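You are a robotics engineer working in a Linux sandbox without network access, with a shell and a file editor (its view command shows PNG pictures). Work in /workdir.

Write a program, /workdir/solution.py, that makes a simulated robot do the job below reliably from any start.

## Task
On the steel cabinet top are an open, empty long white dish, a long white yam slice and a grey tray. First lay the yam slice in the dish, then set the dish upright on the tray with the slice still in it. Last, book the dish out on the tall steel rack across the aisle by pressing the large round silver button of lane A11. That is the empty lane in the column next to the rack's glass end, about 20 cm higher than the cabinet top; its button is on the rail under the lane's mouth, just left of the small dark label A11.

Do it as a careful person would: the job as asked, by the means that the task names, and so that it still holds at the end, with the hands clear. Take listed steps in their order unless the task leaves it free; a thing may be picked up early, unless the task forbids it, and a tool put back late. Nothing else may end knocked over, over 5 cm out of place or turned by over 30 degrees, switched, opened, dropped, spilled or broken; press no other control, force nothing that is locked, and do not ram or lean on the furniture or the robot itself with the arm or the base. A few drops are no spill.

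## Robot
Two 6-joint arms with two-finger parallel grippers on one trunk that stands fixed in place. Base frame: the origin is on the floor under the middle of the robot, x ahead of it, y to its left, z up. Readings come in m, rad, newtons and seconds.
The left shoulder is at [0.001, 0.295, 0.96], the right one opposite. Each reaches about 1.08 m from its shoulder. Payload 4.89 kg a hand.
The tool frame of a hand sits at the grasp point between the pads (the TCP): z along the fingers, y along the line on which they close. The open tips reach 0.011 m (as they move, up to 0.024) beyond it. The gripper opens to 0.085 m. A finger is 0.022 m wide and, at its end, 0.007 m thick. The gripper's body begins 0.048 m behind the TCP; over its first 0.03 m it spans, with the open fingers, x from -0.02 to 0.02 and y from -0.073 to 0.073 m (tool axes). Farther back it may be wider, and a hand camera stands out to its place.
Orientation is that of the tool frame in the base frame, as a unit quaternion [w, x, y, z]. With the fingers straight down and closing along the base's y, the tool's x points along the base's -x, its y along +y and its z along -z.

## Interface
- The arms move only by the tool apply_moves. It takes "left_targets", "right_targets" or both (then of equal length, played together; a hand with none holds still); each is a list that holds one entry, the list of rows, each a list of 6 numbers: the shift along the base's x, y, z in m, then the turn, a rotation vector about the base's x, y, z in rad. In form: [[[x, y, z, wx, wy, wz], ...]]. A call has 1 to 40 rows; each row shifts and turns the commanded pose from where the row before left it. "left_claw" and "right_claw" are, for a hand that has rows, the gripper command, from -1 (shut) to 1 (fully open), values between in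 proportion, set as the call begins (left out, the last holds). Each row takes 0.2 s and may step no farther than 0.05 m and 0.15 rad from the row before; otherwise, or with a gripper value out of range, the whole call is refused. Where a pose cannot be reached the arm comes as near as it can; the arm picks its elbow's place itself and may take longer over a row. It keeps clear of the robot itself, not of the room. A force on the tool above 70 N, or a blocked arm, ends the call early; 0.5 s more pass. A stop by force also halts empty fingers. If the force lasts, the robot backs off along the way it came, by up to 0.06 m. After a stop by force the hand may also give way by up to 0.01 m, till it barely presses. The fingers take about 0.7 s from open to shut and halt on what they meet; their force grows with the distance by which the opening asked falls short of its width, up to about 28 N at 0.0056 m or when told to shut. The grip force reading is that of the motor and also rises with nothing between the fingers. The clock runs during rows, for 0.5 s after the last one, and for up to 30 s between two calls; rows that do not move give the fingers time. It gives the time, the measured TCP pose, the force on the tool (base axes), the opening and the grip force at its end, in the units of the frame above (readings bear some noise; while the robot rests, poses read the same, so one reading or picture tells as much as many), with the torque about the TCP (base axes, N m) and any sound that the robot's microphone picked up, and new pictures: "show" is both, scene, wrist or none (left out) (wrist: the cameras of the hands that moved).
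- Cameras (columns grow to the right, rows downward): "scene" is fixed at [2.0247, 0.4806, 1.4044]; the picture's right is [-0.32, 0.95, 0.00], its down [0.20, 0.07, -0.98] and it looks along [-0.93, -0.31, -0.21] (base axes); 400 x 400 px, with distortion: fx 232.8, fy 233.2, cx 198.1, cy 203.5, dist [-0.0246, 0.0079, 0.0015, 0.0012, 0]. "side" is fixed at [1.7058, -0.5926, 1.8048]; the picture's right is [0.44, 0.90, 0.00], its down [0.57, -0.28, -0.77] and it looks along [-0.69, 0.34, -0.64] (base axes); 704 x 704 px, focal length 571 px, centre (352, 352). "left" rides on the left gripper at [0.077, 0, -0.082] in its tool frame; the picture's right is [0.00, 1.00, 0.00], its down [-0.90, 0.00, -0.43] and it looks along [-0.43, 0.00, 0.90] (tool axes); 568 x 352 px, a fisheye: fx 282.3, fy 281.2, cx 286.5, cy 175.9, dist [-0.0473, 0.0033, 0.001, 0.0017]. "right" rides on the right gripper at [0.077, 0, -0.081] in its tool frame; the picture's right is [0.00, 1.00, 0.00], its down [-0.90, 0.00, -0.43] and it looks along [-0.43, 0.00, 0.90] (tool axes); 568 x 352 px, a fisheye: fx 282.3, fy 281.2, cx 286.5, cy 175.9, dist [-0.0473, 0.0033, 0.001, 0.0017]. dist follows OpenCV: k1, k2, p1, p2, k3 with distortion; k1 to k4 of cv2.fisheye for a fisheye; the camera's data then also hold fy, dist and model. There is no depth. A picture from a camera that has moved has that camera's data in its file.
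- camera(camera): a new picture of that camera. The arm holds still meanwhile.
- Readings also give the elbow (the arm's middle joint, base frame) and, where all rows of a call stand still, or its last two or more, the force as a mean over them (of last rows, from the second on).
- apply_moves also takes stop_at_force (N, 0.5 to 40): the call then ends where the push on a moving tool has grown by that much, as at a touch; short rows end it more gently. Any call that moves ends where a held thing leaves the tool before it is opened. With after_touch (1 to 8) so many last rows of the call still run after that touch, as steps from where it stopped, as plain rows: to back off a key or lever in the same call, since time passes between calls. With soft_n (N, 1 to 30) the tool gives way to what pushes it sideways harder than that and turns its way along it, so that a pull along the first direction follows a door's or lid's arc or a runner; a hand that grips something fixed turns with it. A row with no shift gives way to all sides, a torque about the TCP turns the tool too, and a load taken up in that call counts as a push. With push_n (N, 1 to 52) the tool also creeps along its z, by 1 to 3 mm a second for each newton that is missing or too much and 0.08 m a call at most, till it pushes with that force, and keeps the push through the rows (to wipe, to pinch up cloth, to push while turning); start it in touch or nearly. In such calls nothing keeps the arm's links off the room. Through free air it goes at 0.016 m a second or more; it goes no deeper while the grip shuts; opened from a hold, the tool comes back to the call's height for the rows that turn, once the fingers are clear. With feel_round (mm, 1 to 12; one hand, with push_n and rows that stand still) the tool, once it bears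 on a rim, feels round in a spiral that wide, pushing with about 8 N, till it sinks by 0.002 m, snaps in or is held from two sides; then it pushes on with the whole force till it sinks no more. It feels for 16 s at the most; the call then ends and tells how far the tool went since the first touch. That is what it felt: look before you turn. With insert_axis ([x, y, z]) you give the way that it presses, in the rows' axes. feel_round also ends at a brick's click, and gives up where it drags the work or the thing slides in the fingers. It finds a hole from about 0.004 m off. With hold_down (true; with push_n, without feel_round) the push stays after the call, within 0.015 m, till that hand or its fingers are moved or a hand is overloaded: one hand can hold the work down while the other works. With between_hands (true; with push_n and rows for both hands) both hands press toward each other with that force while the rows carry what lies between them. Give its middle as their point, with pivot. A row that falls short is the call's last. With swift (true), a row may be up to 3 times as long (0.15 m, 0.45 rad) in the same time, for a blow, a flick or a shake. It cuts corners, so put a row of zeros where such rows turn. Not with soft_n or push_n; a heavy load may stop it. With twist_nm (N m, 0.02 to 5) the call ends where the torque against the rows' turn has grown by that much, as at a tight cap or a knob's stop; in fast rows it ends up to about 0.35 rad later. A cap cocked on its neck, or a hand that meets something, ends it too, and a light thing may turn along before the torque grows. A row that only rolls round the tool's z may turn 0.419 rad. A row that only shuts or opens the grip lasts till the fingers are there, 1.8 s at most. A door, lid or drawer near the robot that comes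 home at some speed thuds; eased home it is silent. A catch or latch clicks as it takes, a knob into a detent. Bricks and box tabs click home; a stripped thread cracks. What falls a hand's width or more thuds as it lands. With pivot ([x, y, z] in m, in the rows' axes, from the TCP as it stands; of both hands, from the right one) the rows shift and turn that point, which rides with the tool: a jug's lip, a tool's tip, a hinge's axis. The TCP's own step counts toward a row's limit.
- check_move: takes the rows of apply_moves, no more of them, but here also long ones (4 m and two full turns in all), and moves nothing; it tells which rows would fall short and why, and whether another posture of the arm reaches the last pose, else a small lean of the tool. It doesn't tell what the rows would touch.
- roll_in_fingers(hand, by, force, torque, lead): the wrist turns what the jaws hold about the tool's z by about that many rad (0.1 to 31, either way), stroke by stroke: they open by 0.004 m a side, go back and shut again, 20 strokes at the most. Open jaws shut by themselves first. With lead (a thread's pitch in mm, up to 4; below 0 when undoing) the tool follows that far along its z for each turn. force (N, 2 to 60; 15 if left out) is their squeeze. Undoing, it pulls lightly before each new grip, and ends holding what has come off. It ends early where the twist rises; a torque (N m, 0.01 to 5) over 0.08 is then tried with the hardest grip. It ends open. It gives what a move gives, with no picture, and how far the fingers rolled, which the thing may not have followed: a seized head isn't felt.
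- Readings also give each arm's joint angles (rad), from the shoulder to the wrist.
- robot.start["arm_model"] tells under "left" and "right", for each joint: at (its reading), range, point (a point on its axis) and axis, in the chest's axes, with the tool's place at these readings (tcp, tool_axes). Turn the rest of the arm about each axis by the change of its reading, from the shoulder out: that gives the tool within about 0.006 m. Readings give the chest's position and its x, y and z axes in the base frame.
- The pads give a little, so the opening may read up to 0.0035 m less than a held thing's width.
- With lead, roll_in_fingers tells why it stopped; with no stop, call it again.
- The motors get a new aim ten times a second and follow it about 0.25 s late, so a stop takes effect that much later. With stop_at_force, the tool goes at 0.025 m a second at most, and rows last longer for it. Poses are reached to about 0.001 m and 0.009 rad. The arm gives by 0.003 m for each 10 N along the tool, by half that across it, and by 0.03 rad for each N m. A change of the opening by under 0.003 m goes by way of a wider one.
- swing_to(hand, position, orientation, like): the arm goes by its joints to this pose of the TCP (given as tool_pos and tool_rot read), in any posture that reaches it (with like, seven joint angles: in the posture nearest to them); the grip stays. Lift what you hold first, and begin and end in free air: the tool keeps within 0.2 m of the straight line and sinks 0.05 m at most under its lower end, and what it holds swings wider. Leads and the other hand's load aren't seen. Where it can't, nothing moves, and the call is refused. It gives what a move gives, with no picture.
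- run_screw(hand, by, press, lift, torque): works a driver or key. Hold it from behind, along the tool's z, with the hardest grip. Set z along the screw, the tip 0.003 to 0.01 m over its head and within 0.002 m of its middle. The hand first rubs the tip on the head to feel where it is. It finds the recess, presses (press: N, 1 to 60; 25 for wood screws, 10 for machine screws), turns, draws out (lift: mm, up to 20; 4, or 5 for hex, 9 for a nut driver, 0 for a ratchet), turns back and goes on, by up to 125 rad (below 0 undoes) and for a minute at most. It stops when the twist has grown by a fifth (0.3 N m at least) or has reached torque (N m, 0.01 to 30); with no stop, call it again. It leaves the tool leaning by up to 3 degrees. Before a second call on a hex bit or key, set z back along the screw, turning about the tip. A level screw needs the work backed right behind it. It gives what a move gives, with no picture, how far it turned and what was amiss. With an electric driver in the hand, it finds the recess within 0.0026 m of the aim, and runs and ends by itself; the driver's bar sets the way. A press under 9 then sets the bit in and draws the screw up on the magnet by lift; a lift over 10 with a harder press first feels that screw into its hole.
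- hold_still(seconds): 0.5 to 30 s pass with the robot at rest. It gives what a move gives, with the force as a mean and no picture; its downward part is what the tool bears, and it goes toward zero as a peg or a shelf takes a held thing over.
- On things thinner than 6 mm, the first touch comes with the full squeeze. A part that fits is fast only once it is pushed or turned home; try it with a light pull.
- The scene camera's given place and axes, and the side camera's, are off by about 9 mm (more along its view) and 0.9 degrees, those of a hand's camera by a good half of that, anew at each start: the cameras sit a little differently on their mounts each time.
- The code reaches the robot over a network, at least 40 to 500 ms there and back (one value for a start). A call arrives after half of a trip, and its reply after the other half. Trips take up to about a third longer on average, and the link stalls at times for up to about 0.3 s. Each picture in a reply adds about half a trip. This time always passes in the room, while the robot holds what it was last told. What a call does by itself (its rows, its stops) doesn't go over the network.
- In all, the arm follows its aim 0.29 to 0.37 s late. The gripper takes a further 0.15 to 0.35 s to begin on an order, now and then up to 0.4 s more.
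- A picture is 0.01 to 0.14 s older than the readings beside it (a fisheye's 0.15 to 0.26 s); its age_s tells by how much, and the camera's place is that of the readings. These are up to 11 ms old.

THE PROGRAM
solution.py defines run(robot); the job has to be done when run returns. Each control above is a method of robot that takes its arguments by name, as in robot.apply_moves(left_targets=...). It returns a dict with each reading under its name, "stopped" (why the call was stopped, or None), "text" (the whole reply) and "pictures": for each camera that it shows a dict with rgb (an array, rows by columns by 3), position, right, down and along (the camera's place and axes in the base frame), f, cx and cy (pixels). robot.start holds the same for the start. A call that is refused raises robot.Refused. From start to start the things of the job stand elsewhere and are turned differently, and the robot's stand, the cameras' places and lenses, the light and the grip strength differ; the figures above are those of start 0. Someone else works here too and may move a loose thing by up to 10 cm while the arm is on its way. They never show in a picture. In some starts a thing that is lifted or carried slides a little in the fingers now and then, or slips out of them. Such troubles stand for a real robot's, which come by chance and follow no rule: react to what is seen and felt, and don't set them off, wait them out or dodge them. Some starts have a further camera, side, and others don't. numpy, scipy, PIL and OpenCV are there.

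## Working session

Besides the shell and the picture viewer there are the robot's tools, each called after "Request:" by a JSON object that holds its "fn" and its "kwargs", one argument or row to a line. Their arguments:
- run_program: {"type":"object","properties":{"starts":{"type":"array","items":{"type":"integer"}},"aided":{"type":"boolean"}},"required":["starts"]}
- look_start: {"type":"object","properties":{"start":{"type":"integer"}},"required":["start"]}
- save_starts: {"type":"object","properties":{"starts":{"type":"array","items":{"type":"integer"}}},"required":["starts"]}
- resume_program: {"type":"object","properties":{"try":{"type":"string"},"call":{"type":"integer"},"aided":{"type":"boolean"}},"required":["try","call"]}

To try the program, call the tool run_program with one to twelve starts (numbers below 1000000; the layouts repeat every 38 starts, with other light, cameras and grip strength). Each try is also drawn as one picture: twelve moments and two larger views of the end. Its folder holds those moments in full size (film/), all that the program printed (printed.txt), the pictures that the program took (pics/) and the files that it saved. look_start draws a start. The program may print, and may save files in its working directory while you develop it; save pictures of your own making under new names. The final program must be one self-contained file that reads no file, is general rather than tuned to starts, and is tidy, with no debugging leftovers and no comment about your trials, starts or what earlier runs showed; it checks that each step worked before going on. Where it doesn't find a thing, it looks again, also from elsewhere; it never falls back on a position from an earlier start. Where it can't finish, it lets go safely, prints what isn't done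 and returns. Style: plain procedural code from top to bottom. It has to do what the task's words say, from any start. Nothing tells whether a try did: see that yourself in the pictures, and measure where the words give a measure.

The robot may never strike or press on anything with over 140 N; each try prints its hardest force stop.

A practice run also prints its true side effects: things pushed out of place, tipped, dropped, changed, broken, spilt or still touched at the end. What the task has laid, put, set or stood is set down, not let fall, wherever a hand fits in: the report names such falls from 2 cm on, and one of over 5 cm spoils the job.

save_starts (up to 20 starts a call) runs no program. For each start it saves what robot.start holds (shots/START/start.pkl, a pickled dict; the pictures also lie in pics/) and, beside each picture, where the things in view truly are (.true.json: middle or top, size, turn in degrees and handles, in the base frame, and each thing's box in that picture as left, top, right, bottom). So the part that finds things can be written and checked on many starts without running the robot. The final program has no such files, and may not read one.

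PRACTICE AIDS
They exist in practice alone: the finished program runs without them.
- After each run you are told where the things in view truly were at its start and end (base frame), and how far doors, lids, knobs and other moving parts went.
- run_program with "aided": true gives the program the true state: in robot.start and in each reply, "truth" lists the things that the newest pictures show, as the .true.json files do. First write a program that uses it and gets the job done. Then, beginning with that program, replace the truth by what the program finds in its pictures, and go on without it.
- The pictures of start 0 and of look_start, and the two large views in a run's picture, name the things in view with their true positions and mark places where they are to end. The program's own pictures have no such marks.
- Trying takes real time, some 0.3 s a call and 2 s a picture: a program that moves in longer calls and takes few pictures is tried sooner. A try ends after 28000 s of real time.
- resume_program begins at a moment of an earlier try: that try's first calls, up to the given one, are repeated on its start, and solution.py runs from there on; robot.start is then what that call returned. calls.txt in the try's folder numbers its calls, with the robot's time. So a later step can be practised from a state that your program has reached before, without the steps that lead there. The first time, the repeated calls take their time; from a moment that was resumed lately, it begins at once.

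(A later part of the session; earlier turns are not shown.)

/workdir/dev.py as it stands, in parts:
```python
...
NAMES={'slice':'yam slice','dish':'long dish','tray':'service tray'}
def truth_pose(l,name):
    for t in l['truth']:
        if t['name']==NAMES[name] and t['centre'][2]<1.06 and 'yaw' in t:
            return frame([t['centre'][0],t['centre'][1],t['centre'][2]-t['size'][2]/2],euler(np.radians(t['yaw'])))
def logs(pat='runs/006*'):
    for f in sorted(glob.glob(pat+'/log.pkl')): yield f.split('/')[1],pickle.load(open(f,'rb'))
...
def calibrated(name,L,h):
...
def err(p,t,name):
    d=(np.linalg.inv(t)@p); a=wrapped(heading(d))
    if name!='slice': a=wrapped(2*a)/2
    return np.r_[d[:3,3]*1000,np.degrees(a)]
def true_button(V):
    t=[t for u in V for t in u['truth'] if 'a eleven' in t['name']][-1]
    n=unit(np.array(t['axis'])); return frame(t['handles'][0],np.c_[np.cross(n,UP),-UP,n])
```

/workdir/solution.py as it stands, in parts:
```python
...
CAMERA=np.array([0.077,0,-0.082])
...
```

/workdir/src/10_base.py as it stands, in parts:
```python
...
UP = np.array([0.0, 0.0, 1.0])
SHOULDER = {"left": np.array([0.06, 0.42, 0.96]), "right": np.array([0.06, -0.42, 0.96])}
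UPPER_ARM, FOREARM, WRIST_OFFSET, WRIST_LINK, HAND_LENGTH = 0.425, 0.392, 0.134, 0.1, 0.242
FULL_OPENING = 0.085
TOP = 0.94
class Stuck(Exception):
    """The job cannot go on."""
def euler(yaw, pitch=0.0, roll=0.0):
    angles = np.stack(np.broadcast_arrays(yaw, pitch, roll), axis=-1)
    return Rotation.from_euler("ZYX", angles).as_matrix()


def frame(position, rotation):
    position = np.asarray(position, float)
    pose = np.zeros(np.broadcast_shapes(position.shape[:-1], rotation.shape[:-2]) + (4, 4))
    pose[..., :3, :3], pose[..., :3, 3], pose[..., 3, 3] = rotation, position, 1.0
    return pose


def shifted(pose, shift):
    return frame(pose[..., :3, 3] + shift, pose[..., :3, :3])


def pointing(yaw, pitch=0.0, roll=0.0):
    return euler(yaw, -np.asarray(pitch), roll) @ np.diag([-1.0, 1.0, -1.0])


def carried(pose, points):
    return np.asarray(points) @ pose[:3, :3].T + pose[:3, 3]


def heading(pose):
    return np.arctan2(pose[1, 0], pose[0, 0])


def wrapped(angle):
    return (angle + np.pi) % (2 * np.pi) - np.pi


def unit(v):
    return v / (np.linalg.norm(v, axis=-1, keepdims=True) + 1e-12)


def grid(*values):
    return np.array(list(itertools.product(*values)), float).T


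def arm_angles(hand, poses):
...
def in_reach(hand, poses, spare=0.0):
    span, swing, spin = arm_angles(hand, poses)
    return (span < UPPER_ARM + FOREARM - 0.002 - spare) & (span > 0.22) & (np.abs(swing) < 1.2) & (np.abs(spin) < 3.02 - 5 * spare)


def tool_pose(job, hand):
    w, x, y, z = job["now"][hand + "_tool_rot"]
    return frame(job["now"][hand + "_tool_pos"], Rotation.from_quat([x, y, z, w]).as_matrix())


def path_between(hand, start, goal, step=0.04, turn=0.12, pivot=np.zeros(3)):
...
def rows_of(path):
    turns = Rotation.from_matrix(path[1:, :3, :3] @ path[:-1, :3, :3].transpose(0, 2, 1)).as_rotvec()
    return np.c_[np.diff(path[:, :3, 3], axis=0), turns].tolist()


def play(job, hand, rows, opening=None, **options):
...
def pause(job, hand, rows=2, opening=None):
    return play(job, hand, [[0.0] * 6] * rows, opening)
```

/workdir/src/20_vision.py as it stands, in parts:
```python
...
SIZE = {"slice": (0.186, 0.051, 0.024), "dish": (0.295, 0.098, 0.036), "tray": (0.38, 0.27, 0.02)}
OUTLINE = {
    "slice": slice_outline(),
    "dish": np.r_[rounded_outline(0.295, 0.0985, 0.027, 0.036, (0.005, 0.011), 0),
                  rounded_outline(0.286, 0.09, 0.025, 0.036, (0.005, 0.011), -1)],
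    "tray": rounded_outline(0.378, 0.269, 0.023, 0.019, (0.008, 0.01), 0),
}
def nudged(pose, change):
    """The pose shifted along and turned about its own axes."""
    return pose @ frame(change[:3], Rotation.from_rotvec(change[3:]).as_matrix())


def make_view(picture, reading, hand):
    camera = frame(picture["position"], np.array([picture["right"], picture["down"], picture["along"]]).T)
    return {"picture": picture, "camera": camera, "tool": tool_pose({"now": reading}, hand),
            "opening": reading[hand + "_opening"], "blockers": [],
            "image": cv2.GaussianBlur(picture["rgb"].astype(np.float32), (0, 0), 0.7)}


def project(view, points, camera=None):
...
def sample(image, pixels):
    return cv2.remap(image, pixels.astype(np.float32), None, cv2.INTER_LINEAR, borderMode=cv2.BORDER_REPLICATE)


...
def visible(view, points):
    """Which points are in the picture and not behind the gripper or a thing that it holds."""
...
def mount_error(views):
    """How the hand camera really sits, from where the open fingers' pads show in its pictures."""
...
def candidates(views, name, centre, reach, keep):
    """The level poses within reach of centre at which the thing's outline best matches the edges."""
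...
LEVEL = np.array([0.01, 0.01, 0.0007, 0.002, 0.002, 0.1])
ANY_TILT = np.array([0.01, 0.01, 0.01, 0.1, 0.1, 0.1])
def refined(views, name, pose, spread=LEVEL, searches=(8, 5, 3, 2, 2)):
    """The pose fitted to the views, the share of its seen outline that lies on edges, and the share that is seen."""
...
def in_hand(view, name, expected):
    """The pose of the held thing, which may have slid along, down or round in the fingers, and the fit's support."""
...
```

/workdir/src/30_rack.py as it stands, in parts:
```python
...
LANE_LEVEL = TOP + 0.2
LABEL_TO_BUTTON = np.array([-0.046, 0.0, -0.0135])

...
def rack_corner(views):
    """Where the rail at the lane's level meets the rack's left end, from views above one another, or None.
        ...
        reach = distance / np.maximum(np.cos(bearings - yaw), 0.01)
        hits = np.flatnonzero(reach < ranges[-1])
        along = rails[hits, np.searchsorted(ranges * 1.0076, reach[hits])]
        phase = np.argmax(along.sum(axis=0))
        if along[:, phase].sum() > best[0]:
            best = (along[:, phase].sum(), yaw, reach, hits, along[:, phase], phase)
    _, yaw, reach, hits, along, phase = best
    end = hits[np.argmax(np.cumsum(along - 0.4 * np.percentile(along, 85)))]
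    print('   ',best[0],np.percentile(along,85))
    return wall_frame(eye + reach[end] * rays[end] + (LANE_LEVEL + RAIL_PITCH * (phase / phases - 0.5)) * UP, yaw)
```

View /workdir/v/a.png

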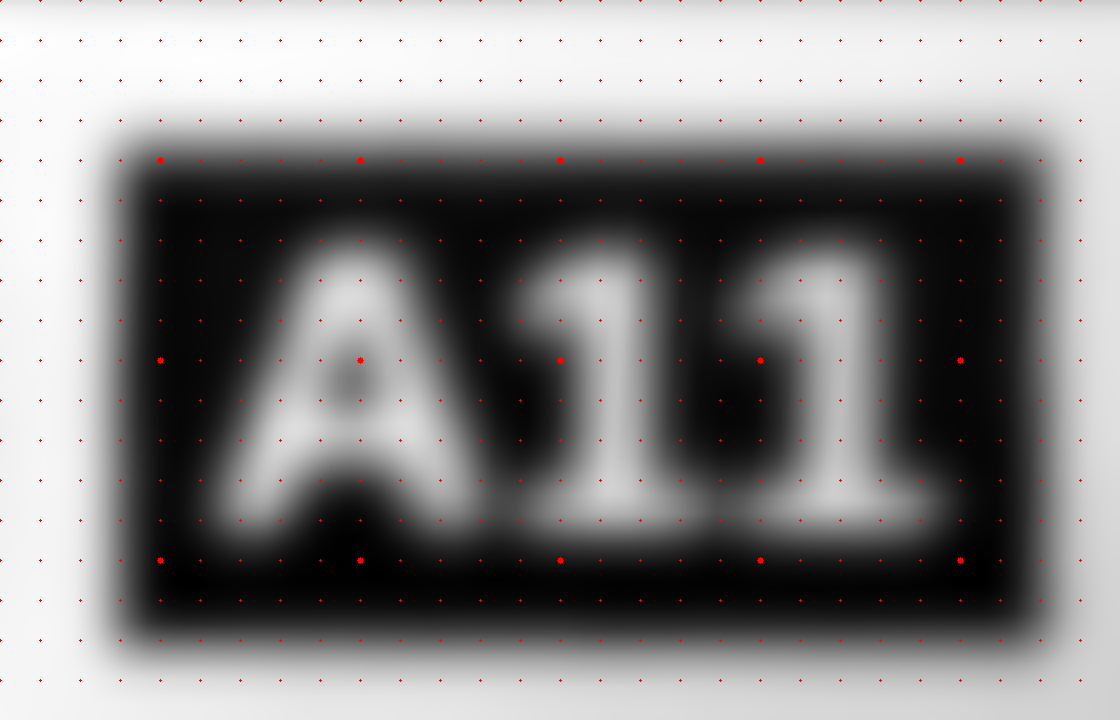

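```bash
cd /workdir && cat >> src/30_rack.py <<'EOF'


LABEL_CELL = 0.0004


def label_template():
    """The label A11 with a strip of rail round it, drawn from its strokes in mm."""
    one = np.array([[-1.1, -2.2], [0.85, -3.1], [0.85, 2.8], [-1.0, 2.8], [2.8, 2.8]])
    strokes = [[[-8.3, 3.1], [-5.9, -3.1], [-5.5, -3.1], [-3.0, 3.1]], [[-7.3, 0.9], [-4.0, 0.9]], one, one + [5.55, 0]]
    drawing = np.full((164, 268), 255, np.uint8)
    drawing[19:145, 18:250] = 0
    cv2.polylines(drawing, [np.round(np.array(stroke) * 10 + [134, 82]).astype(np.int32) for stroke in strokes], False, 255, 13)
    return cv2.resize(cv2.GaussianBlur(drawing.astype(np.float32), (0, 0), 5.5), (67, 41), interpolation=cv2.INTER_AREA)


def find_label(views, wall, reach, depths):
    """The frame of the best match of A11 near the wall frame's origin, and how well its worst character matches."""
    template, best = label_template(), (-1.0,)
    half = np.round(np.array(reach) / LABEL_CELL).astype(int)
    x, y = np.meshgrid(np.arange(-half[0] - 33, half[0] + 34), np.arange(-half[1] - 20, half[1] + 21))
    for depth in depths:
        points = carried(wall, np.stack([x * LABEL_CELL, y * LABEL_CELL, np.full(x.shape, depth)], axis=-1))
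        flats = [sample(view["picture"]["rgb"].mean(axis=-1, dtype=np.float32), project(view, points)) for view in views]
        scores = np.mean([cv2.matchTemplate(flat, template, cv2.TM_CCOEFF_NORMED) for flat in flats], axis=0)
        row, column = np.unravel_index(np.argmax(scores), scores.shape)
        if scores[row, column] > best[0]:
            best = (scores[row, column], points[row + 20, column + 33], [flat[row:row + 41, column:column + 67] for flat in flats])
    characters = [np.mean([cv2.matchTemplate(patch[8:33, left - 1:right + 1], template[9:32, left:right], cv2.TM_CCOEFF_NORMED).max()
                           for patch in best[2]]) for left, right in ((9, 29), (28, 43), (42, 58))]
    return frame(best[1], wall[:3, :3]), min(best[0], *characters),best[0],np.array(characters)
EOF
cat > t.py <<'EOF'
exec(open('dev.py').read())
rng=np.random.default_rng(0)
for name,L in logs():
    V=calibrated(name,L,'left'); B=true_button(V); G={v['tag']:v for v in V}
    W=nudged(B,np.r_[rng.uniform(-.05,.12),0.004,0.0135+rng.uniform(-.02,.02),0,rng.uniform(-.03,.03),0])
    t=time.time(); l,s,a,c=find_label([G['rack near']],W,(0.17,0.02),np.arange(-0.036,0.037,0.012))
    print(name[-2:],(np.linalg.inv(B)@l)[:3,3]*1000,'%.2f'%a,c,'%.1fs'%(time.time()-t),end=' | ')
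    l,s,a,c=find_label([G['rack near'],G['rack close']],l,(0.012,0.012),np.arange(-0.03,0.03,0.001))
    print((np.linalg.inv(B)@l)[:3,3]*1000,'%.2f'%a,c,end=' | others')
    for du,dz in ((0.11,0),(0.22,0),(0,0.105),(0,-0.105)):
        l,s,a,c=find_label([G['rack near']],nudged(B,np.r_[0.046+du,dz,0.0135,0,0,0]),(0.05,0.02),np.arange(-0.036,0.037,0.012)); print(' %.2f/%.2f'%(a,s),end='')
    print()
EOF
python3 t.py
```

```text
38 [45.89 -2.8   3.95] 0.92 [0.95 0.9  0.89] 0.3s | [47.45 -2.4  20.  ] 0.81 [0.92 0.92 0.88] | others 0.82/0.59 0.62/-0.10 0.63/0.63 0.92/0.79
40 [46.48 -0.8  11.71] 0.94 [0.94 0.94 0.94] 0.2s | [47.03 -0.8  17.7 ] 0.93 [0.95 0.93 0.93] | others 0.69/0.34 0.51/0.34 0.61/0.10 0.90/0.68
46 [49.9  -1.6  10.69] 0.92 [0.95 0.97 0.97] 0.2s | [50.73 -1.6  23.69] 0.81 [0.94 0.95 0.93] | others 0.73/0.46 0.60/0.06 0.65/0.65 0.93/0.74
49 [44.51  0.    0.2 ] 0.93 [0.97 0.95 0.95] 0.2s | [48.77  0.   18.34] 0.84 [0.87 0.94 0.93] | others 0.92/0.74 0.55/-0.07 0.56/0.26 0.94/0.72
53 [45.93 -0.8   7.53] 0.92 [0.94 0.95 0.96] 0.2s | [46.87 -1.2  17.52] 0.91 [0.94 0.96 0.96] | others 0.74/0.47 0.64/0.35 0.63/0.63 0.92/0.71
55 [45.4  -1.2   3.86] 0.92 [0.95 0.92 0.94] 0.3s | [46.23 -1.2  15.86] 0.93 [0.96 0.96 0.96] | others 0.90/0.61 0.54/-0.42 0.64/0.61 0.92/0.64
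62 [43.27 -0.4  -0.4 ] 0.89 [0.92 0.92 0.9 ] 0.3s | [47.99 -0.8  16.74] 0.87 [0.92 0.93 0.92] | others 0.88/0.75 0.56/-0.13 0.64/0.02 0.93/0.75
63 [43.82 -0.8   7.68] 0.90 [0.96 0.95 0.95] 0.2s | [45.9  -0.8  16.66] 0.90 [0.96 0.96 0.96] | others 0.91/0.73 0.54/0.46 0.62/0.09 0.94/0.73
66 [45.42 -0.8   9.12] 0.91 [0.95 0.95 0.96] 0.3s | [46.03 -0.8  16.11] 0.93 [0.96 0.96 0.96] | others 0.90/0.65 0.57/-0.06 0.59/0.59 0.92/0.65
67 [47.73  0.4  -2.46] 0.91 [0.94 0.91 0.91] 0.2s | [48.3   0.   16.54] 0.75 [0.83 0.77 0.8 ] | others 0.74/0.48 0.49/0.41 0.56/0.56 0.90/0.69
73 [46.24 -0.4   8.6 ] 0.94 [0.95 0.94 0.92] 0.2s | [48.84 -0.4  17.66] 0.92 [0.94 0.93 0.93] | others 0.90/0.76 0.57/-0.08 0.60/-0.03 0.93/0.70
74 [43.99 -0.4   2.19] 0.93 [0.95 0.92 0.91] 0.2s | [47.04 -0.4  15.22] 0.92 [0.96 0.95 0.92] | others 0.90/0.73 0.55/-0.33 0.53/0.53 0.93/0.64
```

```bash
cd /workdir && cat > t.py <<'EOF'
exec(open('dev.py').read())
for pat in ('runs/005*','runs/006*'):
  for name,L in logs(pat):
    last={}
    for l in L:
        for n in NAMES:
            T=truth_pose(l,n)
            if T is None: continue
            if n in last:
                e=err(T,last[n][0],'slice')
                held=l['tag'] in ('lifted slice','over dish','slice down') and n=='slice' or l['tag'] in ('lifted dish','over tray','dish down') and n!='tray'
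                if not held and (np.abs(e[:3]).max()>4 or abs(e[3])>2): print(name,n,last[n][1],'->',l['tag'],e)
            last[n]=(T,l['tag'])
EOF
python3 t.py; tail -n 12 runs/006_start38/printed.txt | cut -c1-250; tail -n 8 runs/006_start38/calls.txt | cut -c1-250; python3 - <<'EOF'
import pickle
s=pickle.load(open('/workdir/shots/0/start.pkl','rb')); print([k for k in s])
EOF
```

```text
005_start2 slice held -> held [ 0.28 -0.96 55.    0.  ]
005_start2 slice held -> held [-258.45 -212.47   -1.     15.  ]
005_start2 slice held -> held [  1.     0.02 -50.     0.  ]
005_start2 slice in -> dishheld [-1.07  3.98 22.   -1.  ]
005_start2 dish in -> dishheld [-0.05  3.   22.    0.  ]
005_start2 slice  -> dishheld [ 0.14 -4.   -4.    0.  ]
005_start2 dish  -> dishheld [ 0.05 -3.   -4.    0.  ]
005_start2 slice dishheld -> dishheld [ 1.61 11.06 17.    1.  ]
005_start2 dish dishheld -> dishheld [ 1.86  8.03 17.    0.  ]
005_start2 slice dishheld -> dishheld [ -5.12   6.91 -12.    -1.  ]
005_start2 dish dishheld -> dishheld [ -5.12   6.91 -12.     0.  ]
006_start62 slice look slice -> hover slice [-68.29  47.5    0.    -1.  ]
rack far 155.2 [0.4494, 0.2513, 1.2109] [0.1, 0.0, 0.7] 0.0851 [('yam ', [1.082, -0.35, 0.96], 170.0, 0), ('long', [1.081, -0.351, 0.962], -11.0, 0), ('serv', [1.088, -0.354, 0.95], -10.0, 0)]
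rack mid 163.4 [0.5736, 0.593, 1.1485] [0.5, -0.3, 0.3] 0.0851 [('yam ', [1.082, -0.35, 0.96], 170.0, 0), ('long', [1.081, -0.351, 0.962], -11.0, 0), ('serv', [1.088, -0.354, 0.95], -10.0, 0)]
[-0.248, 0.332, 0.0, 2.164, 4.067, 2.386, 1.567]
rack near 167.8 [0.5855, 0.7386, 1.1489] [0.9, -0.1, 0.0] 0.0851 [('yam ', [1.082, -0.35, 0.96], 170.0, 0), ('long', [1.081, -0.351, 0.962], -11.0, 0), ('serv', [1.088, -0.354, 0.95], -10.0, 0)]
[-0.485, 0.45, 0.0, 1.974, 4.002, 2.353, 1.566]
rack close 174.6 [0.6059, 0.8029, 1.1491] [-0.8, -0.1, -0.3] 0.0851 [('yam ', [1.082, -0.35, 0.96], 170.0, 0), ('long', [1.081, -0.351, 0.962], -11.0, 0), ('serv', [1.088, -0.354, 0.95], -10.0, 0), ('dish', [0.605, 1.048, 1.115], -90.0, 4), ('pump', 
[-0.492, 0.63, 0.0, 1.648, 3.855, 2.649, -0.005]
rack closest 179.0 [0.6048, 0.841, 1.1487] [-0.7, 0.0, -0.6] 0.0 [('yam ', [1.082, -0.35, 0.96], 170.0, 0), ('long', [1.081, -0.351, 0.962], -11.0, 0), ('serv', [1.088, -0.354, 0.95], -10.0, 0), ('dish', [0.605, 1.048, 1.115], -90.0, 4), ('pump', [0.
None click [0.6046, 0.8439, 1.1486] [0.0, 0.4, 0.5]


..........................................................................................................................................................................................................................................................
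124 174.9 s camera
125 175.5 s check_move
126 177.6 s apply_moves
127 179.0 s apply_moves
128 179.3 s camera
129 184.6 s apply_moves
130 185.0 s check_move
131 186.3 s apply_moves
['stopped', 'text', 'time_s', 'left_tool_pos', 'left_tool_rot', 'left_contact_force', 'left_moment', 'left_opening', 'left_grasp_force', 'left_joint angles', 'left_elbow', 'right_tool_pos', 'right_tool_rot', 'right_contact_force', 'right_moment', 'right_opening', 'right_grasp_force', 'right_joint angles', 'right_elbow', 'chest position', 'chest axes', 'pictures', 'arm_model']
```

```bash
cd /workdir && python3 - <<'EOF'
s=open('src/30_rack.py').read()
a=s.index('def find_label')
s=s[:a]+'''def find_label(view, wall, reach):
    """Where A11 reads best near the wall frame's origin, and how well its worst character matches there."""
    template, grey, best = label_template(), view["picture"]["rgb"].mean(axis=-1, dtype=np.float32), (-1.0, None)
    columns, rows = np.round(np.array(reach) / LABEL_CELL).astype(int)
    x, y = np.meshgrid(np.arange(-columns - 33, columns + 34), np.arange(-rows - 20, rows + 21))
    eye = view["camera"][:3, 3]
    for scale in np.geomspace(0.85, 1.18, 11):
        points = carried(wall, np.stack([x, y, 0 * x], axis=-1) * LABEL_CELL)
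        points = wall[:3, 3] + (points - wall[:3, 3]) / scale
        flat = sample(grey, project(view, points))
        scores = cv2.matchTemplate(flat, template, cv2.TM_CCOEFF_NORMED) + 0.05
        for left, right in ((9, 29), (28, 43), (42, 58)):
            character = cv2.matchTemplate(flat[9:-9, left:right - 67], template[9:-9, left:right], cv2.TM_CCOEFF_NORMED)
            scores = np.minimum(scores, cv2.dilate(character, np.ones((2, 2))))
        row, column = np.unravel_index(np.argmax(scores), scores.shape)
        if scores[row, column] > best[0]:
            best = (scores[row, column], eye + scale * (points[row + 20, column + 33] - eye))
    return frame(best[1], wall[:3, :3]), best[0]


def sight_crossing(eyes, points):
    """The point on the last sight line that comes nearest to the first one."""
    first, last = unit(np.subtract(points, eyes))
    shares = np.linalg.lstsq(np.c_[first, -last], eyes[1] - eyes[0], rcond=None)[0]
    return eyes[1] + shares[1] * last
'''
s=s.replace('[-0.046, 0.0, -0.0135]','[-0.047, 0.0, -0.016]')
s=s.replace("    print('   ',best[0],np.percentile(along,85))\n","    job_log(best[0],np.percentile(along,85))\n")
open('src/30_rack.py','w').write(s)
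s=open('src/20_vision.py').read()
s=s.replace('''def make_view(picture, reading, hand):
    camera = frame(picture["position"], np.array([picture["right"], picture["down"], picture["along"]]).T)
''','''def make_view(picture, reading, hand):
    camera = frame(picture["position"], np.array([picture["right"], picture["down"], picture["along"]]).T)
''')
s+='''

def tilt_of(pose):
    return np.arccos(np.clip(pose[2, 2], -1, 1))


def quality(fit):
    _, support, seen = fit
    return support * np.sqrt(seen)


def search(views, name, centre, reach):
    """The best fit of the thing lying level within reach of centre."""
    return max((refined(views, name, pose) for pose in candidates(views, name, centre, reach, 6)), key=quality)


def search_tilted(views, name, centre, reach):
    """The best fit of the thing where it may rest on or lean against another."""
    fits = []
    for height in (0.008, 0.022, 0.036):
        for pose in candidates(views[-1:], name, np.r_[centre[:2], TOP + height], reach, 2):
            for roll, pitch in ((0, 0), (0, 0.2), (0, -0.2), (0.4, 0), (-0.4, 0)):
                fits.append(refined(views, name, nudged(pose, [0, 0, 0, roll, pitch, 0]), ANY_TILT, (12, 8, 5, 3, 2, 2)))
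    return max(fits, key=quality)
'''
open('src/20_vision.py','w').write(s)
EOF
cat > src/40_moves.py <<'EOF'


def way_to(job, hand, goals, **pace):
    """A path to the first of the goals that the arm can follow without meeting the robot, or None."""
    goals = np.reshape(goals, (-1, 4, 4))
    for goal in goals[in_reach(hand, goals)][:30]:
        path = path_between(hand, tool_pose(job, hand), goal, **pace)
        if path is None:
            continue
        probes = np.unique(np.linspace(0, len(path) - 1, min(len(path), 41)).round().astype(int))
        if "fall short" not in job["robot"].check_move(**{hand + "_targets": [rows_of(path[probes])]})["text"]:
            return path
    return None


def go(job, hand, goals, opening=None, touch=None, **pace):
    """Goes to the first goal with a free way, stopping at a push of touch newtons; True where it arrives."""
    path = way_to(job, hand, goals, **pace)
    options = {} if touch is None else {"stop_at_force": touch}
    return path is not None and play(job, hand, rows_of(path), opening, **options)


def slide(job, hand, shift, step, touch=None):
    """A short straight move."""
    count = int(np.ceil(np.linalg.norm(shift) / step + 1e-6))
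    options = {} if touch is None else {"stop_at_force": touch}
    return play(job, hand, [[*(np.asarray(shift) / count), 0.0, 0.0, 0.0]] * count, **options)


def backed(pose, distance):
    """The pose drawn back along its fingers."""
    return shifted(pose, -distance * pose[..., :3, 2])


def camera_at(eye, rotation):
    """The tool pose that puts the hand's camera at eye."""
    return frame(eye - rotation @ CAMERA, rotation)


def snap(job, hand):
    """Lets the arm settle and takes a picture with its camera."""
    play(job, hand, [[0.0] * 6] * 2, show="wrist")
    view = make_view(job["now"]["pictures"][hand], job["now"], hand)
    view["camera"] = view["camera"] @ job["mount"][hand]
    return view


def calibrate(job, hand, views):
    """Corrects these views, and all later ones of this hand, for how its camera sits on the mount."""
    support, error = mount_error(views)
    if support > 0.7:
        job["mount"][hand] = nudged(job["mount"][hand], error)
        for view in views:
            view["camera"] = nudged(view["camera"], error)
EOF
cat > src/50_table.py <<'EOF'


DESTINATION = {"slice": "dish", "dish": "tray"}
HELD_OPENING = {"slice": (0.036, 0.056), "dish": (0.0025, 0.009)}
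CARRY_HEIGHT = {"slice": 0.047, "dish": 0.04}
FLOOR_THICKNESS = 0.004
WALL_LEAN = 0.315


def rest(job):
    return go(job, "right", frame([0.5, -0.5, 1.3], pointing(0.0)), FULL_OPENING)


def survey(job, names, turn=0.0):
    """Sweeps the right hand's camera over the cabinet top and notes roughly where the named things are."""
    views = []
    for azimuth, radius, height, pitch in ((10, 0.38, 1.33, 5), (-28, 0.38, 1.33, 5), (-65, 0.38, 1.33, 5),
                                           (-40, 0.62, 1.27, 10), (-5, 0.65, 1.25, 15)):
        yaw = np.radians(azimuth) + turn
        place = SHOULDER["right"] * [1, 1, 0] + [radius * np.cos(yaw), radius * np.sin(yaw), height]
        if go(job, "right", frame(place, pointing(yaw, np.radians(pitch))), FULL_OPENING):
            views.append(snap(job, "right"))
    if not views:
        raise Stuck("the right arm cannot look over the cabinet")
    calibrate(job, "right", views)
    for name in names:
        job[name] = search(views, name, np.array([0.65, -0.55, TOP]), 0.56)[0]


def look_at(job, target, distance, aside, least_pitch):
    """A view of the target from above, or None where the arm cannot give one."""
    dx, dy, _ = target - SHOULDER["right"]
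    rotations = pointing(np.arctan2(dy, dx) + aside, np.radians(least_pitch + np.array([0, 10, 20, 30, 40, -10, -20])))
    goals = camera_at(target - distance * rotations @ [-np.sin(0.25), 0, np.cos(0.25)], rotations)
    goals = goals[in_reach("right", goals, 0.01) & (goals[:, 2, 3] > TOP + 0.12)]
    if go(job, "right", goals, FULL_OPENING) or (rest(job) and go(job, "right", goals)):
        return snap(job, "right")
    return None


def look_closely(job, name, views):
    """Measures the thing near its last known place, adding views from other sides until the fit is clear."""
    fit, own = (None, 0.0, 0.0), []
    for aside, least_pitch in ((0.0, 0), (0.6, 15), (-0.6, 15)):
        centre = np.r_[job[name][:2, 3], min(job[name][2, 3], TOP + 2 * FLOOR_THICKNESS)]
        if not own and views and visible(views[-1], carried(job[name], OUTLINE[name][:, :3])).mean() > 0.95 \
                and np.linalg.norm(views[-1]["camera"][:3, 3] - centre) < 0.36:
            view = views[-1]
        else:
            view = look_at(job, centre, 0.4 if name == "tray" else 0.32, aside, least_pitch)
        if view is None:
            continue
        own.append(view)
        views.append(view)
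        fit = search(own, name, centre, 0.2)
        if fit[1] < 0.8 and len(own) > 1 and name != "tray":
            tilted = search_tilted(own, name, centre, 0.2)
            fit = tilted if quality(tilted) > quality(fit) + 0.1 else fit
        if quality(fit) > 0.55:
            job[name] = fit[0]
        if fit[1] > 0.8 and fit[2] > 0.8:
            return True
    return fit[1] > 0.65 and fit[2] > 0.7


def locate(job, name, views):
    """Finds the thing where it was last, or else anywhere on the cabinet top."""
    if look_closely(job, name, views):
        return
    for turn in (0.15, -0.15):
        survey(job, [name], turn)
        if look_closely(job, name, []):
            return
    raise Stuck(f"the {name} was not found")


def still_there(job, view, name):
    """Checks from close by that the thing has stayed where it was seen, and sharpens its pose."""
    pose, support, seen = refined([view], name, job[name], LEVEL, (12, 8, 5, 3, 2))
    change = np.linalg.inv(job[name]) @ pose
    there = support > 0.6 and seen > 0.08 and np.linalg.norm(change[:3, 3]) < 0.01 and abs(heading(change)) < 0.06
    if there:
        job[name] = pose
    return there


def slice_in_dish(job):
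    inside = np.linalg.inv(job["dish"]) @ job["slice"]
    return np.all(np.abs(inside[:3, 3]) < [0.05, 0.02, 0.016]) and abs(inside[1, 0]) < 0.3 and tilt_of(inside) < 0.2


def dish_on_tray(job):
    on_tray = np.linalg.inv(job["tray"]) @ job["dish"]
    foot = carried(on_tray, grid([-0.128, 0.128], [-0.032, 0.032], [0]).T)
    return np.all(np.abs(foot) < [0.176, 0.12, 0.013]) and tilt_of(on_tray) < 0.07


def slice_grips(job):
    """Tool poses across the slice's width, in its frame, with their costs; fingers keep off the dish's wall."""
    flip, pitch, roll, along = grid([0, np.pi], np.radians([0, -10, 10, -20, 20, -30, 30]),
                                    np.radians([0, -6, 6, -12, 12]), [0, -0.02, 0.02, -0.04, 0.04])
    rotations = pointing(flip, pitch, roll)
    tips = 0.006 + 0.011 * np.abs(np.sin(pitch)) + 0.035 * np.abs(np.sin(roll))
    grips = frame(np.c_[along, 0 * along, tips] - 0.02 * rotations[:, :, 2], rotations)
    corners = np.c_[grid([-0.011, 0.011], [-0.04, -0.031, 0.031, 0.04], [0.018]).T, np.ones(8)]
    fingers = np.linalg.inv(job["dish"]) @ job["slice"] @ grips @ corners.T
    outside = np.maximum(np.abs(fingers[:, 0]) - SIZE["dish"][0] / 2, np.abs(fingers[:, 1]) - SIZE["dish"][1] / 2)
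    in_wall = np.minimum(0.007 - np.abs(outside + 0.003), SIZE["dish"][2] - fingers[:, 2]).max(axis=1)
    cost = np.abs(pitch) + 3 * np.abs(roll) + 12 * np.abs(along) + 150 * np.maximum(in_wall, 0)
    clear = (grips @ np.r_[CAMERA, 1])[:, 2] > 0.065
    return grips[clear], cost[clear]


def dish_grips(job):
    """Tool poses that pinch the middle of a long wall, in the dish's frame, with their costs."""
    side, flip, pitch = grid([0, np.pi], [0, np.pi], np.radians([0, -8, 8, -16, 16, -24, 24, -32, 32, -40, 40]))
    wall = frame(np.zeros(3), euler(side)) @ frame([0, -0.0462, SIZE["dish"][2]], euler(0, 0, WALL_LEAN))
    rotations = pointing(flip, pitch)
    grips = wall @ frame(-0.010 * UP - 0.013 * rotations[:, :, 2], rotations)
    crowding = np.sign(grips[:, 1, 3]) * (np.linalg.inv(job["dish"]) @ job["slice"])[1, 3]
    clear = (grips @ np.r_[CAMERA, 1])[:, 2] > 0.072
    return grips[clear], (0.8 * np.abs(pitch) + 25 * crowding)[clear]


def spots_for(name):
    """The poses in which the thing may be set down, in the frame of its destination, with their costs."""
    if name == "slice":
        return frame(FLOOR_THICKNESS * UP, euler(np.array([0, np.pi]))), np.zeros(2)
    shares = [0, -0.5, 0.5, -0.8, 0.8, -1, 1]
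    end, angle, along, across = grid([0, np.pi], np.radians([0, -10, 10, -20, 20, -28, 28]), shares, shares)
    cos, sin = np.abs(np.cos(angle)), np.abs(np.sin(angle))
    room = np.c_[0.157 - 0.1325 * cos - 0.034 * sin, 0.097 - 0.1325 * sin - 0.034 * cos]
    offset = np.c_[along, across] * room
    cost = 0.5 * np.abs(angle) + np.sum(0.004 / (0.012 + room - np.abs(offset)), axis=1)
    return frame(np.c_[offset, np.full(len(end), FLOOR_THICKNESS)], euler(end + angle)), cost


def workable(poses, spare):
    """Whether the right arm reaches the poses, also raised and drawn back."""
    return (in_reach("right", poses, spare) & in_reach("right", shifted(poses, 0.04 * UP), spare / 2)
            & in_reach("right", backed(poses, 0.06), spare / 2))


def plan(job, name, grips, grip_cost, spare):
    """The cheapest pair of a grip and a spot that the arm can do, or None."""
    spots, spot_cost = spots_for(name)
    pick, place = job[name] @ grips, job[DESTINATION[name]] @ spots @ grips[:, None]
    first_spin, (span, _, spin) = arm_angles("right", pick)[2][:, None], arm_angles("right", place)
    cost = (grip_cost[:, None] + spot_cost + 0.03 * np.abs(first_spin) + 0.04 * np.abs(spin - first_spin)
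            + 8 * np.maximum(0, span - 0.78))
    cost[~workable(place, spare)] = np.inf
    if not job["held"]:
        cost[~workable(pick, 2 * spare)] = np.inf
    grip, spot = np.unravel_index(np.argmin(cost), cost.shape)
    return (grips[grip], spots[spot]) if np.isfinite(cost[grip, spot]) else None


def holds(job, name):
    """Whether the thing is between the fingers; where it is, its pose follows the tool."""
    narrowest, widest = HELD_OPENING[name]
    held = narrowest < job["now"]["right_opening"] < widest
    job["held"] = name if held else None
    job[name] = tool_pose(job, "right") @ np.linalg.inv(job["grip"])
    return held


def back_off(job, opening):
    """Opens the fingers and draws them back clear of what they held."""
    job["held"] = None
    pause(job, "right", 5, opening)
    slide(job, "right", -0.05 * tool_pose(job, "right")[:3, 2], 0.01)


def pick_up(job, name):
    """Grips the thing and lifts it to carrying height; False where it has to be looked for again."""
    grips, costs = slice_grips(job) if name == "slice" else dish_grips(job)
    for failed in job["failed"][name]:
        costs = costs + 0.5 * (np.abs(grips - failed).max(axis=(1, 2)) < 0.001)
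    planned = plan(job, name, grips, costs, 0.002) or plan(job, name, grips, costs, 0.0)
    if planned is None:
        raise Stuck(f"the {name} cannot be brought to the {DESTINATION[name]}: out of reach")
    grip = job["grip"] = planned[0]
    if not go(job, "right", backed(job[name] @ grip, 0.06), FULL_OPENING if name == "slice" else 0.015):
        job["failed"][name].append(grip)
        return False
    view = snap(job, "right")
    if not (still_there(job, view, name) and (name == "slice" or still_there(job, view, "slice"))):
        return False
    by_dish = np.all(np.abs(np.linalg.inv(job["dish"]) @ job["slice"])[:2, 3] < [0.19, 0.1])
    opening = 0.015 if name == "dish" else 0.061 if by_dish else 0.07
    if go(job, "right", backed(job[name] @ grip, 0.04), opening) and pause(job, "right"):
        go(job, "right", job[name] @ grip, touch=5, step=0.005)
    if np.linalg.norm(tool_pose(job, "right")[:3, 3] - (job[name] @ grip)[:3, 3]) < 0.011:
        job["grip"] = np.linalg.inv(job[name]) @ tool_pose(job, "right")
        pause(job, "right", 1, 0.0)
        pause(job, "right")
        if holds(job, name):
            lowest = job[name][2, 3] - abs(job[name][2, 0]) * SIZE[name][0] / 2
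            slide(job, "right", max(TOP + CARRY_HEIGHT[name] - lowest, 0.015) * UP, 0.01)
            return holds(job, name)
    job["failed"][name].append(grip)
    back_off(job, opening)
    return False


def check_hold(job, name):
    """A view with the thing in hand, from which its grip is corrected for any slide; None where it is lost."""
    view = snap(job, "right")
    if not holds(job, name):
        return None
    pose, support = in_hand(view, name, job[name])
    change = np.linalg.inv(job[name]) @ pose
    if name == "dish":
        change[0, 3] = 0.0
    if support > 0.7 and (np.linalg.norm(change[:3, 3]) > 0.004 or tilt_of(change) > 0.05):
        job[name] = job[name] @ change
        job["grip"] = np.linalg.inv(job[name]) @ view["tool"]
    view["blockers"].append((name, job[name]))
    return view


def carry_to(job, name, pose):
    """Carries the held thing to carrying height over the pose."""
    goal = shifted(pose, (CARRY_HEIGHT[name] - FLOOR_THICKNESS) * UP) @ job["grip"]
    arrived = go(job, "right", goal, step=0.02, turn=0.1, pivot=np.linalg.inv(job["grip"])[:3, 3])
    return holds(job, name) and arrived


def find_destination(job, name):
    """Looks for a destination that has been moved, by carrying the held thing to and fro over its last place."""
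    target, middle, views = DESTINATION[name], tool_pose(job, "right"), []
    for along, across in ((-0.12, 0), (0, 0.07), (0.12, 0), (0, -0.07)):
        shift = euler(heading(middle)) @ [along, across, 0]
        if go(job, "right", shifted(middle, np.outer([1, 0.6, 0.3], shift)), step=0.02):
            views.append(check_hold(job, name))
        if not holds(job, name):
            return False
    if not views:
        return False
    pose, support, seen = search(views, target, job[target][:3, 3], 0.12)
    if support > 0.6 and seen > 0.4:
        job[target] = pose
    return support > 0.6 and seen > 0.4


def lower(job, name, depth):
    """Lowers the held thing until it bears, by depth at most, and tells how far it went."""
    height = tool_pose(job, "right")[2, 3]
    slide(job, "right", -depth * UP, 0.003, touch=4 if name == "slice" else 6)
    return height - tool_pose(job, "right")[2, 3]


def release(job, name):
    holds(job, name)
    back_off(job, job["now"]["right_opening"] + (0.007 if name == "slice" else 0.01))


def deliver(job, name):
    """Sets the held thing down on its destination; where that fails, it goes back to where it came from."""
    target, origin = DESTINATION[name], frame(np.r_[job[name][:2, 3], TOP + FLOOR_THICKNESS], euler(heading(job[name])))
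    if check_hold(job, name) is None:
        return
    for _ in range(4):
        planned = plan(job, name, job["grip"][None], np.zeros(1), 0.001) or plan(job, name, job["grip"][None], np.zeros(1), 0.0)
        if planned is None or not carry_to(job, name, job[target] @ planned[1]):
            break
        view = check_hold(job, name)
        if view is None:
            break
        if still_there(job, view, target):
            if not carry_to(job, name, job[target] @ planned[1]):
                continue
            gap = job[name][2, 3] - (job[target] @ planned[1])[2, 3]
            sunk = lower(job, name, gap + 0.01)
            if sunk > gap - 0.009 or not holds(job, name):
                release(job, name)
                return
            slide(job, "right", sunk * UP, 0.01)
        if not find_destination(job, name):
            break
    if holds(job, name):
        carry_to(job, name, origin)
    let_go(job)


def let_go(job):
    """Sets down whatever the right hand holds, right where it is."""
    if job["held"]:
        name = job["held"]
        lower(job, name, job[name][2, 3] - TOP + 0.01)
        release(job, name)


def fill_and_serve(job):
    """Brings the slice into the dish and the dish onto the tray, looking before and after each move."""
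    survey(job, SIZE)
    for _ in range(12):
        views = []
        locate(job, "dish", views)
        locate(job, "slice", views)
        name = "slice"
        job["done"] = 0
        if slice_in_dish(job):
            job["done"] = 1
            locate(job, "tray", views)
            if dish_on_tray(job):
                job["done"] = 2
                rest(job)
                return
            name = "dish"
        if pick_up(job, name):
            inside = np.linalg.inv(job["dish"]) @ job["slice"]
            deliver(job, name)
        if name == "dish":
            job["slice"] = job["dish"].copy()
    raise Stuck("too many tries")
EOF
cat > src/60_button.py <<'EOF'


def face(job, target, wall, distance):
    """A view of the target on the rack from that distance in front of it, or None."""
    yaw, pitch, spin = grid(np.radians([0, -12, -24, -36]), np.radians([90, 78, 66]), np.radians([0, -45, -90, 45]))
    sight = pointing(np.arctan2(wall[1, 2], wall[0, 2]) + yaw, pitch) @ euler(spin)
    goals = camera_at(target - distance * sight[:, :, 2], sight @ euler(0, 0.3))
    _, swing, wrist_spin = arm_angles("left", goals)
    cost = np.abs(yaw) + np.abs(pitch - np.pi / 2) + 0.15 * np.abs(wrist_spin) + 3 * np.maximum(0, swing - 0.85)
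    return snap(job, "left") if go(job, "left", goals[np.argsort(cost)], FULL_OPENING, touch=10) else None


def find_lane(job):
    """The frame of the label A11: the rack is found from afar, then its rail is read from the end inward."""
    for place in ([0.42, 0.25], [0.46, 0.15]):
        views = []
        for height, azimuth in ((1.36, 25), (1.36, 65), (1.28, 65), (1.28, 25)):
            rotations = pointing(np.radians(azimuth), np.radians([50, 42]))
            if go(job, "left", camera_at(np.r_[place, height], rotations), FULL_OPENING):
                views.append(snap(job, "left"))
        if not views:
            continue
        calibrate(job, "left", views)
        corner = rack_corner(views)
        if corner is None:
            continue
        for along in (0.06, -0.12, 0.24):
            wall = nudged(corner, [along, 0, 0, 0, 0, 0])
            view = face(job, wall[:3, 3], wall, 0.26)
            if view is not None:
                label, match = find_label(view, wall, (0.15, 0.025))
                if match > 0.83:
                    return label
    raise Stuck("the label of lane A11 was not found")


def aim_at_button(job, label):
    """Brings the fingers before the button; gives the label's frame as measured from two sides, or None."""
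    first = face(job, label[:3, 3], label, 0.2)
    if first is None:
        return None
    label, first_match = find_label(first, label, (0.02, 0.02))
    inward = label[:3, 2]
    yaw, pitch, spin = grid(np.radians([0, -8, -16]), np.radians([90, 82, 74]), np.radians([0, -45, -90, 45]))
    rotations = pointing(np.arctan2(inward[1], inward[0]) + yaw, pitch) @ euler(spin)
    press = backed(frame(carried(label, LABEL_TO_BUTTON), rotations), SHUT_TIPS)
    _, swing, wrist_spin = arm_angles("left", press)
    cost = np.abs(yaw) + np.abs(pitch - np.pi / 2) + 0.1 * np.abs(wrist_spin) + 3 * np.maximum(0, swing - 1.0)
    press = press[np.argsort(cost)]
    press = press[in_reach("left", shifted(press, 0.025 * inward))]
    if first_match < 0.8 or not go(job, "left", shifted(press, -0.04 * inward), touch=10):
        return None
    second = snap(job, "left")
    again, second_match = find_label(second, label, (0.025, 0.025))
    place = sight_crossing([first["camera"][:3, 3], second["camera"][:3, 3]], [label[:3, 3], again[:3, 3]])
    if second_match < 0.75 or np.linalg.norm(place - label[:3, 3]) > 0.03:
        return None
    return frame(place, label[:3, :3])


def press_button(job, label):
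    """Pushes the shut fingertips onto the button in small steps until it is home; True where it gave way."""
    inward = label[:3, 2]
    touching = backed(frame(carried(label, LABEL_TO_BUTTON), tool_pose(job, "left")[:3, :3]), SHUT_TIPS)
    pause(job, "left", 1, 0.0)
    if not go(job, "left", shifted(touching, -0.012 * inward), touch=3, step=0.004):
        return False
    pause(job, "left", 3)
    free, clicked, depths = np.array(job["now"]["left_contact_force"]), False, []
    for _ in range(24):
        play(job, "left", [[*(0.0012 * inward), 0.0, 0.0, 0.0]] + [[0.0] * 6] * 3)
        push = (free - job["now"]["left_contact_force"]) @ inward
        clicked |= "click" in str(job["now"].get("heard"))
        if push > 1.0:
            depths.append(job["now"]["left_tool_pos"] @ inward)
        if push > 7.0:
            return clicked or depths[-1] - depths[0] > 0.003
    return clicked


def book_out(job):
    label = find_lane(job)
    for _ in range(3):
        measured = aim_at_button(job, label)
        pressed = measured is not None and press_button(job, measured)
        slide(job, "left", -0.08 * label[:3, 2], 0.01)
        if pressed:
            job["done"] = 3
            return
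    raise Stuck("the button did not give way")


def run(robot):
    steps = ["the slice is not in the dish", "the dish is not on the tray", "lane A11 is not booked out"]
    job = {"robot": robot, "now": robot.start, "mount": {"left": np.eye(4), "right": np.eye(4)},
           "held": None, "failed": {"slice": [], "dish": []}, "done": 0}
    try:
        fill_and_serve(job)
        book_out(job)
        print("Done: the slice is in the dish, the dish is on the tray and lane A11 is booked out.")
    except (Stuck, robot.Refused) as trouble:
        let_go(job)
        print(f"Not done ({trouble}):", "; ".join(steps[job["done"]:]))
EOF
sed -i 's/^FULL_OPENING = 0.085/FULL_OPENING, SHUT_TIPS = 0.085, 0.024\nCAMERA = np.array([0.077, 0.0, -0.082])/' src/10_base.py
sed -i '/inside = np.linalg.inv(job\["dish"\]) @ job\["slice"\]$/{x;s/^/x/;/^xx$/{x;d};x}' src/50_table.py; grep -n 'inside = ' src/50_table.py
cat > hook.py <<'EOF'


# ---- development hook ----
import pickle as _pk, time as _tm, traceback as _tb
_LOG=[]; _F=None; _TRUTH={}; _JOB={}
_N={'slice':'yam slice','dish':'long dish','tray':'service tray'}
def job_log(*a):
    t=_JOB['job']['now']['time_s'] if _JOB else 0
    with np.printoptions(precision=3,suppress=True,linewidth=200):
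        if _F: print('%.0f'%t,*[round(float(x),3) if isinstance(x,(float,np.floating)) else x for x in a],file=_F,flush=True)
def _pose(p): return '(%.3f %.3f %.3f y%.0f t%.0f)'%(*p[:3,3],np.degrees(heading(p)),np.degrees(tilt_of(p)))
def _err(name,p):
    t=_TRUTH.get(name)
    if t is None: return ''
    c=carried(p,[0,0,t['size'][2]/2])-t['centre']; a=wrapped(heading(p)-np.radians(t['yaw']))
    if name!='slice': a=wrapped(2*a)/2
    c=c@euler(np.radians(t['yaw']))*1000
    return 'err[%.0f %.0f %.0f y%.1f] tilt %s'%(*c,np.degrees(a),t['tilt'])
def _wrap(fn,after):
    f=globals()[fn]
    def g(*a,**k):
        r=f(*a,**k); after(r,*a,**k); return r
    globals()[fn]=g
def _snap(v,job,hand):
    import inspect
    tag='/'.join(f.function for f in inspect.stack()[2:7] if f.function!='g')
    n=job['now']; tr=n.get('truth',[])
    for k,nm in _N.items():
        for t in tr:
            if t['name']==nm and t['centre'][2]<1.06 and 'yaw' in t: _TRUTH[k]=t
    _LOG.append(dict(tag=tag,cam=hand,pic=v['picture'],truth=tr,mount=job['mount'][hand].copy(),r={k:x for k,x in n.items() if k not in('pictures','arm_model','truth')}))
    job_log('  snap',len(_LOG)-1,tag.split('/')[0],np.array(n[hand+'_tool_pos']),'open',n[hand+'_opening'])
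_wrap('snap',_snap)
def _play(r,job,hand,rows,opening=None,**o):
    n=job['now']
    if n['stopped'] or n.get('heard'): job_log('  STOP',hand,str(n['stopped'])[:70],'heard',n.get('heard'),np.array(n[hand+'_tool_pos']),np.array(n[hand+'_contact_force']),n[hand+'_opening'])
    elif hand=='left' and len(rows)==4 and n['left_opening']<0.01: job_log('  step',np.array(n['left_tool_pos'])*1000,np.array(n['left_contact_force']))
_wrap('play',_play)
_wrap('way_to',lambda r,job,hand,goals,**k: r is None and job_log('  NO WAY',hand,len(np.reshape(goals,(-1,4,4))),np.reshape(goals,(-1,4,4))[:1,:3,3]))
_wrap('mount_error',lambda r,v: job_log('mount',r[0],r[1]*1000))
for _s in ('search','search_tilted'): _wrap(_s,lambda r,v,name,*a,_s=_s: job_log(_s,name,len(v),_pose(r[0]),'sup',r[1],'seen',r[2],_err(name,r[0])))
_wrap('refined',lambda r,v,name,pose,spread=None,searches=None: searches==(12,8,5,3,2) and spread is LEVEL and job_log('track',name,_pose(r[0]),'sup',r[1],'seen',r[2],'moved',(np.linalg.inv(pose)@r[0])[:3,3]*1000,_err(name,r[0])))
_wrap('in_hand',lambda r,v,name,e: job_log('in hand',name,_pose(r[0]),'sup',r[1],'slid',(np.linalg.inv(e)@r[0])[:3,3]*1000,_err(name,r[0])))
_wrap('plan',lambda r,job,name,g,c,s: job_log('plan',name,s,None if r is None else ('grip',r[0][:3,3],r[0][:3,2],'spot',_pose(r[1]))))
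_wrap('lower',lambda r,job,name,d: job_log('lower',name,'asked',d,'went',r))
_wrap('rack_corner',lambda r,v: job_log('corner',None if r is None else (r[:3,3],np.degrees(np.arctan2(r[1,2],r[0,2])))))
_wrap('find_label',lambda r,*a: job_log('label',r[0][:3,3],r[1]))
_wrap('sight_crossing',lambda r,*a: job_log('crossing',r))
_EV=[]
for _s in ('pick_up','deliver','still_there','find_destination','slice_in_dish','dish_on_tray','look_closely','survey','press_button','let_go'):
    def _a(r,job,*a,_s=_s):
        _JOB['job']=job; nm=[x for x in a if isinstance(x,str)]
        job_log('==',_s,*nm,r)
        if _s not in('look_closely','still_there','slice_in_dish','dish_on_tray') or (not r and _s in('look_closely','still_there')): _EV.append(_s[:5]+''.join(':'+x[0] for x in nm)+('' if r or r is None else '!'))
    _wrap(_s,_a)
_run=run
def run(robot):
    global _F
    _F=open('debug.txt','w'); t0=_tm.process_time()
    f=fill_and_serve
    def first(job): _JOB['job']=job; f(job)
    globals()['fill_and_serve']=first
    try: _run(robot)
    except Exception: _tb.print_exc()
    print(' '.join(_EV),'| t=%.0f cpu=%.0f pics=%d'%(_JOB['job']['now']['time_s'],_tm.process_time()-t0,len(_LOG)))
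    _pk.dump(_LOG,open('log.pkl','wb')); _F.close()
EOF
cat > build.sh <<'EOF'
#!/bin/bash
cd /workdir; cat src/[0-9]*.py > solution.py; [ "$1" = dev ] && cat hook.py >> solution.py; python3 -c "import solution" && wc -l solution.py
EOF
chmod +x build.sh; sed -i 's/^NAMES=/def job_log(*a): pass\nNAMES=/' dev.py; ./build.sh dev
cat > t.py <<'EOF'
exec(open('dev.py').read())
rng=np.random.default_rng(0)
for name,L in logs():
    V=calibrated(name,L,'left'); B=true_button(V); G={v['tag']:v for v in V}
    W=nudged(B,np.r_[rng.uniform(-.05,.12),0.004,0.0135+rng.uniform(-.02,.02),0,rng.uniform(-.03,.03),0])
    t=time.time(); l,s=find_label(G['rack near'],W,(0.15,0.025))
    print(name[-2:],(np.linalg.inv(B)@l)[:3,3]*1000,'%.2f'%s,'%.1fs'%(time.time()-t),end=' | ')
    l2,s=find_label(G['rack close'],l,(0.025,0.025)); p=sight_crossing([G[k]['camera'][:3,3] for k in ('rack near','rack close')],[l[:3,3],l2[:3,3]])
    print((np.linalg.inv(B)@l2)[:3,3]*1000,'%.2f'%s,carried(np.linalg.inv(B),p)*1000,end=' | others')
    for du,dz in ((0.11,0),(0.22,0),(0,0.105),(0,-0.105)):
        l,s=find_label(G['rack near'],nudged(B,np.r_[0.046+du,dz,0.0135,0,0,0]),(0.05,0.02)); print(' %.2f'%s,end='')
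    print()
EOF
python3 t.py
```

```text
88:    inside = np.linalg.inv(job["dish"]) @ job["slice"]
987 solution.py
38 [46.45 -3.2  12.35] 0.91 0.5s | [47.81 -1.22 18.12] 0.95 [48.48 -2.51 20.92] | others 0.65 0.18 0.67 0.81
40 [45.76 -0.76  0.06] 0.94 0.3s | [44.95  1.89 10.79] 0.93 [46.89 -1.06 17.85] | others 0.46 0.42 0.57 0.70
46 [49.59 -1.82  6.87] 0.96 0.3s | [48.79  0.73 17.88] 0.94 [50.88 -2.15 24.84] | others 0.47 0.28 0.65 0.75
49 [46.75  0.13  8.82] 0.95 0.4s | [44.44  4.02  8.99] 0.95 [47.83 -0.14 18.3 ] | others 0.75 0.51 0.61 0.74
53 [45.81 -1.17  3.54] 0.95 0.4s | [45.63  0.18 14.36] 0.96 [46.82 -1.56 18.4 ] | others 0.48 0.40 0.65 0.76
55 [45.97 -1.49 10.91] 0.94 0.4s | [44.84  0.79 11.17] 0.97 [46.22 -1.52 16.3 ] | others 0.69 0.33 0.63 0.68
62 [44.44 -0.83  4.05] 0.91 0.4s | [47.62 -0.17 14.99] 0.94 [48.15 -0.89 16.48] | others 0.74 0.32 0.54 0.76
63 [43.17 -0.9   4.15] 0.95 0.3s | [45.3  -0.11 14.84] 0.96 [45.82 -0.81 16.37] | others 0.75 0.51 0.61 0.76
66 [45.85 -0.79  9.48] 0.95 0.3s | [47.4  -3.1  21.05] 0.96 [46.08 -0.8  16.06] | others 0.69 0.23 0.64 0.69
67 [48.55  0.15  5.26] 0.92 0.3s | [47.51 -0.17 16.57] 0.93 [47.79 -0.62 17.61] | others 0.50 0.43 0.61 0.73
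73 [46.37 -0.8   8.96] 0.92 0.4s | [49.78 -1.25 19.91] 0.93 [49.41 -0.86 19.03] | others 0.77 0.30 0.63 0.71
74 [45.15 -0.53  6.4 ] 0.91 0.3s | [45.72  1.01 12.14] 0.93 [47.   -0.64 15.66] | others 0.75 0.40 0.57 0.64
```

```bash
cd /workdir && sed -i 's/\[-0.047, 0.0, -0.016\]/[-0.0475, 0.001, -0.0175]/' src/30_rack.py && ./build.sh dev
```

```text
987 solution.py
```

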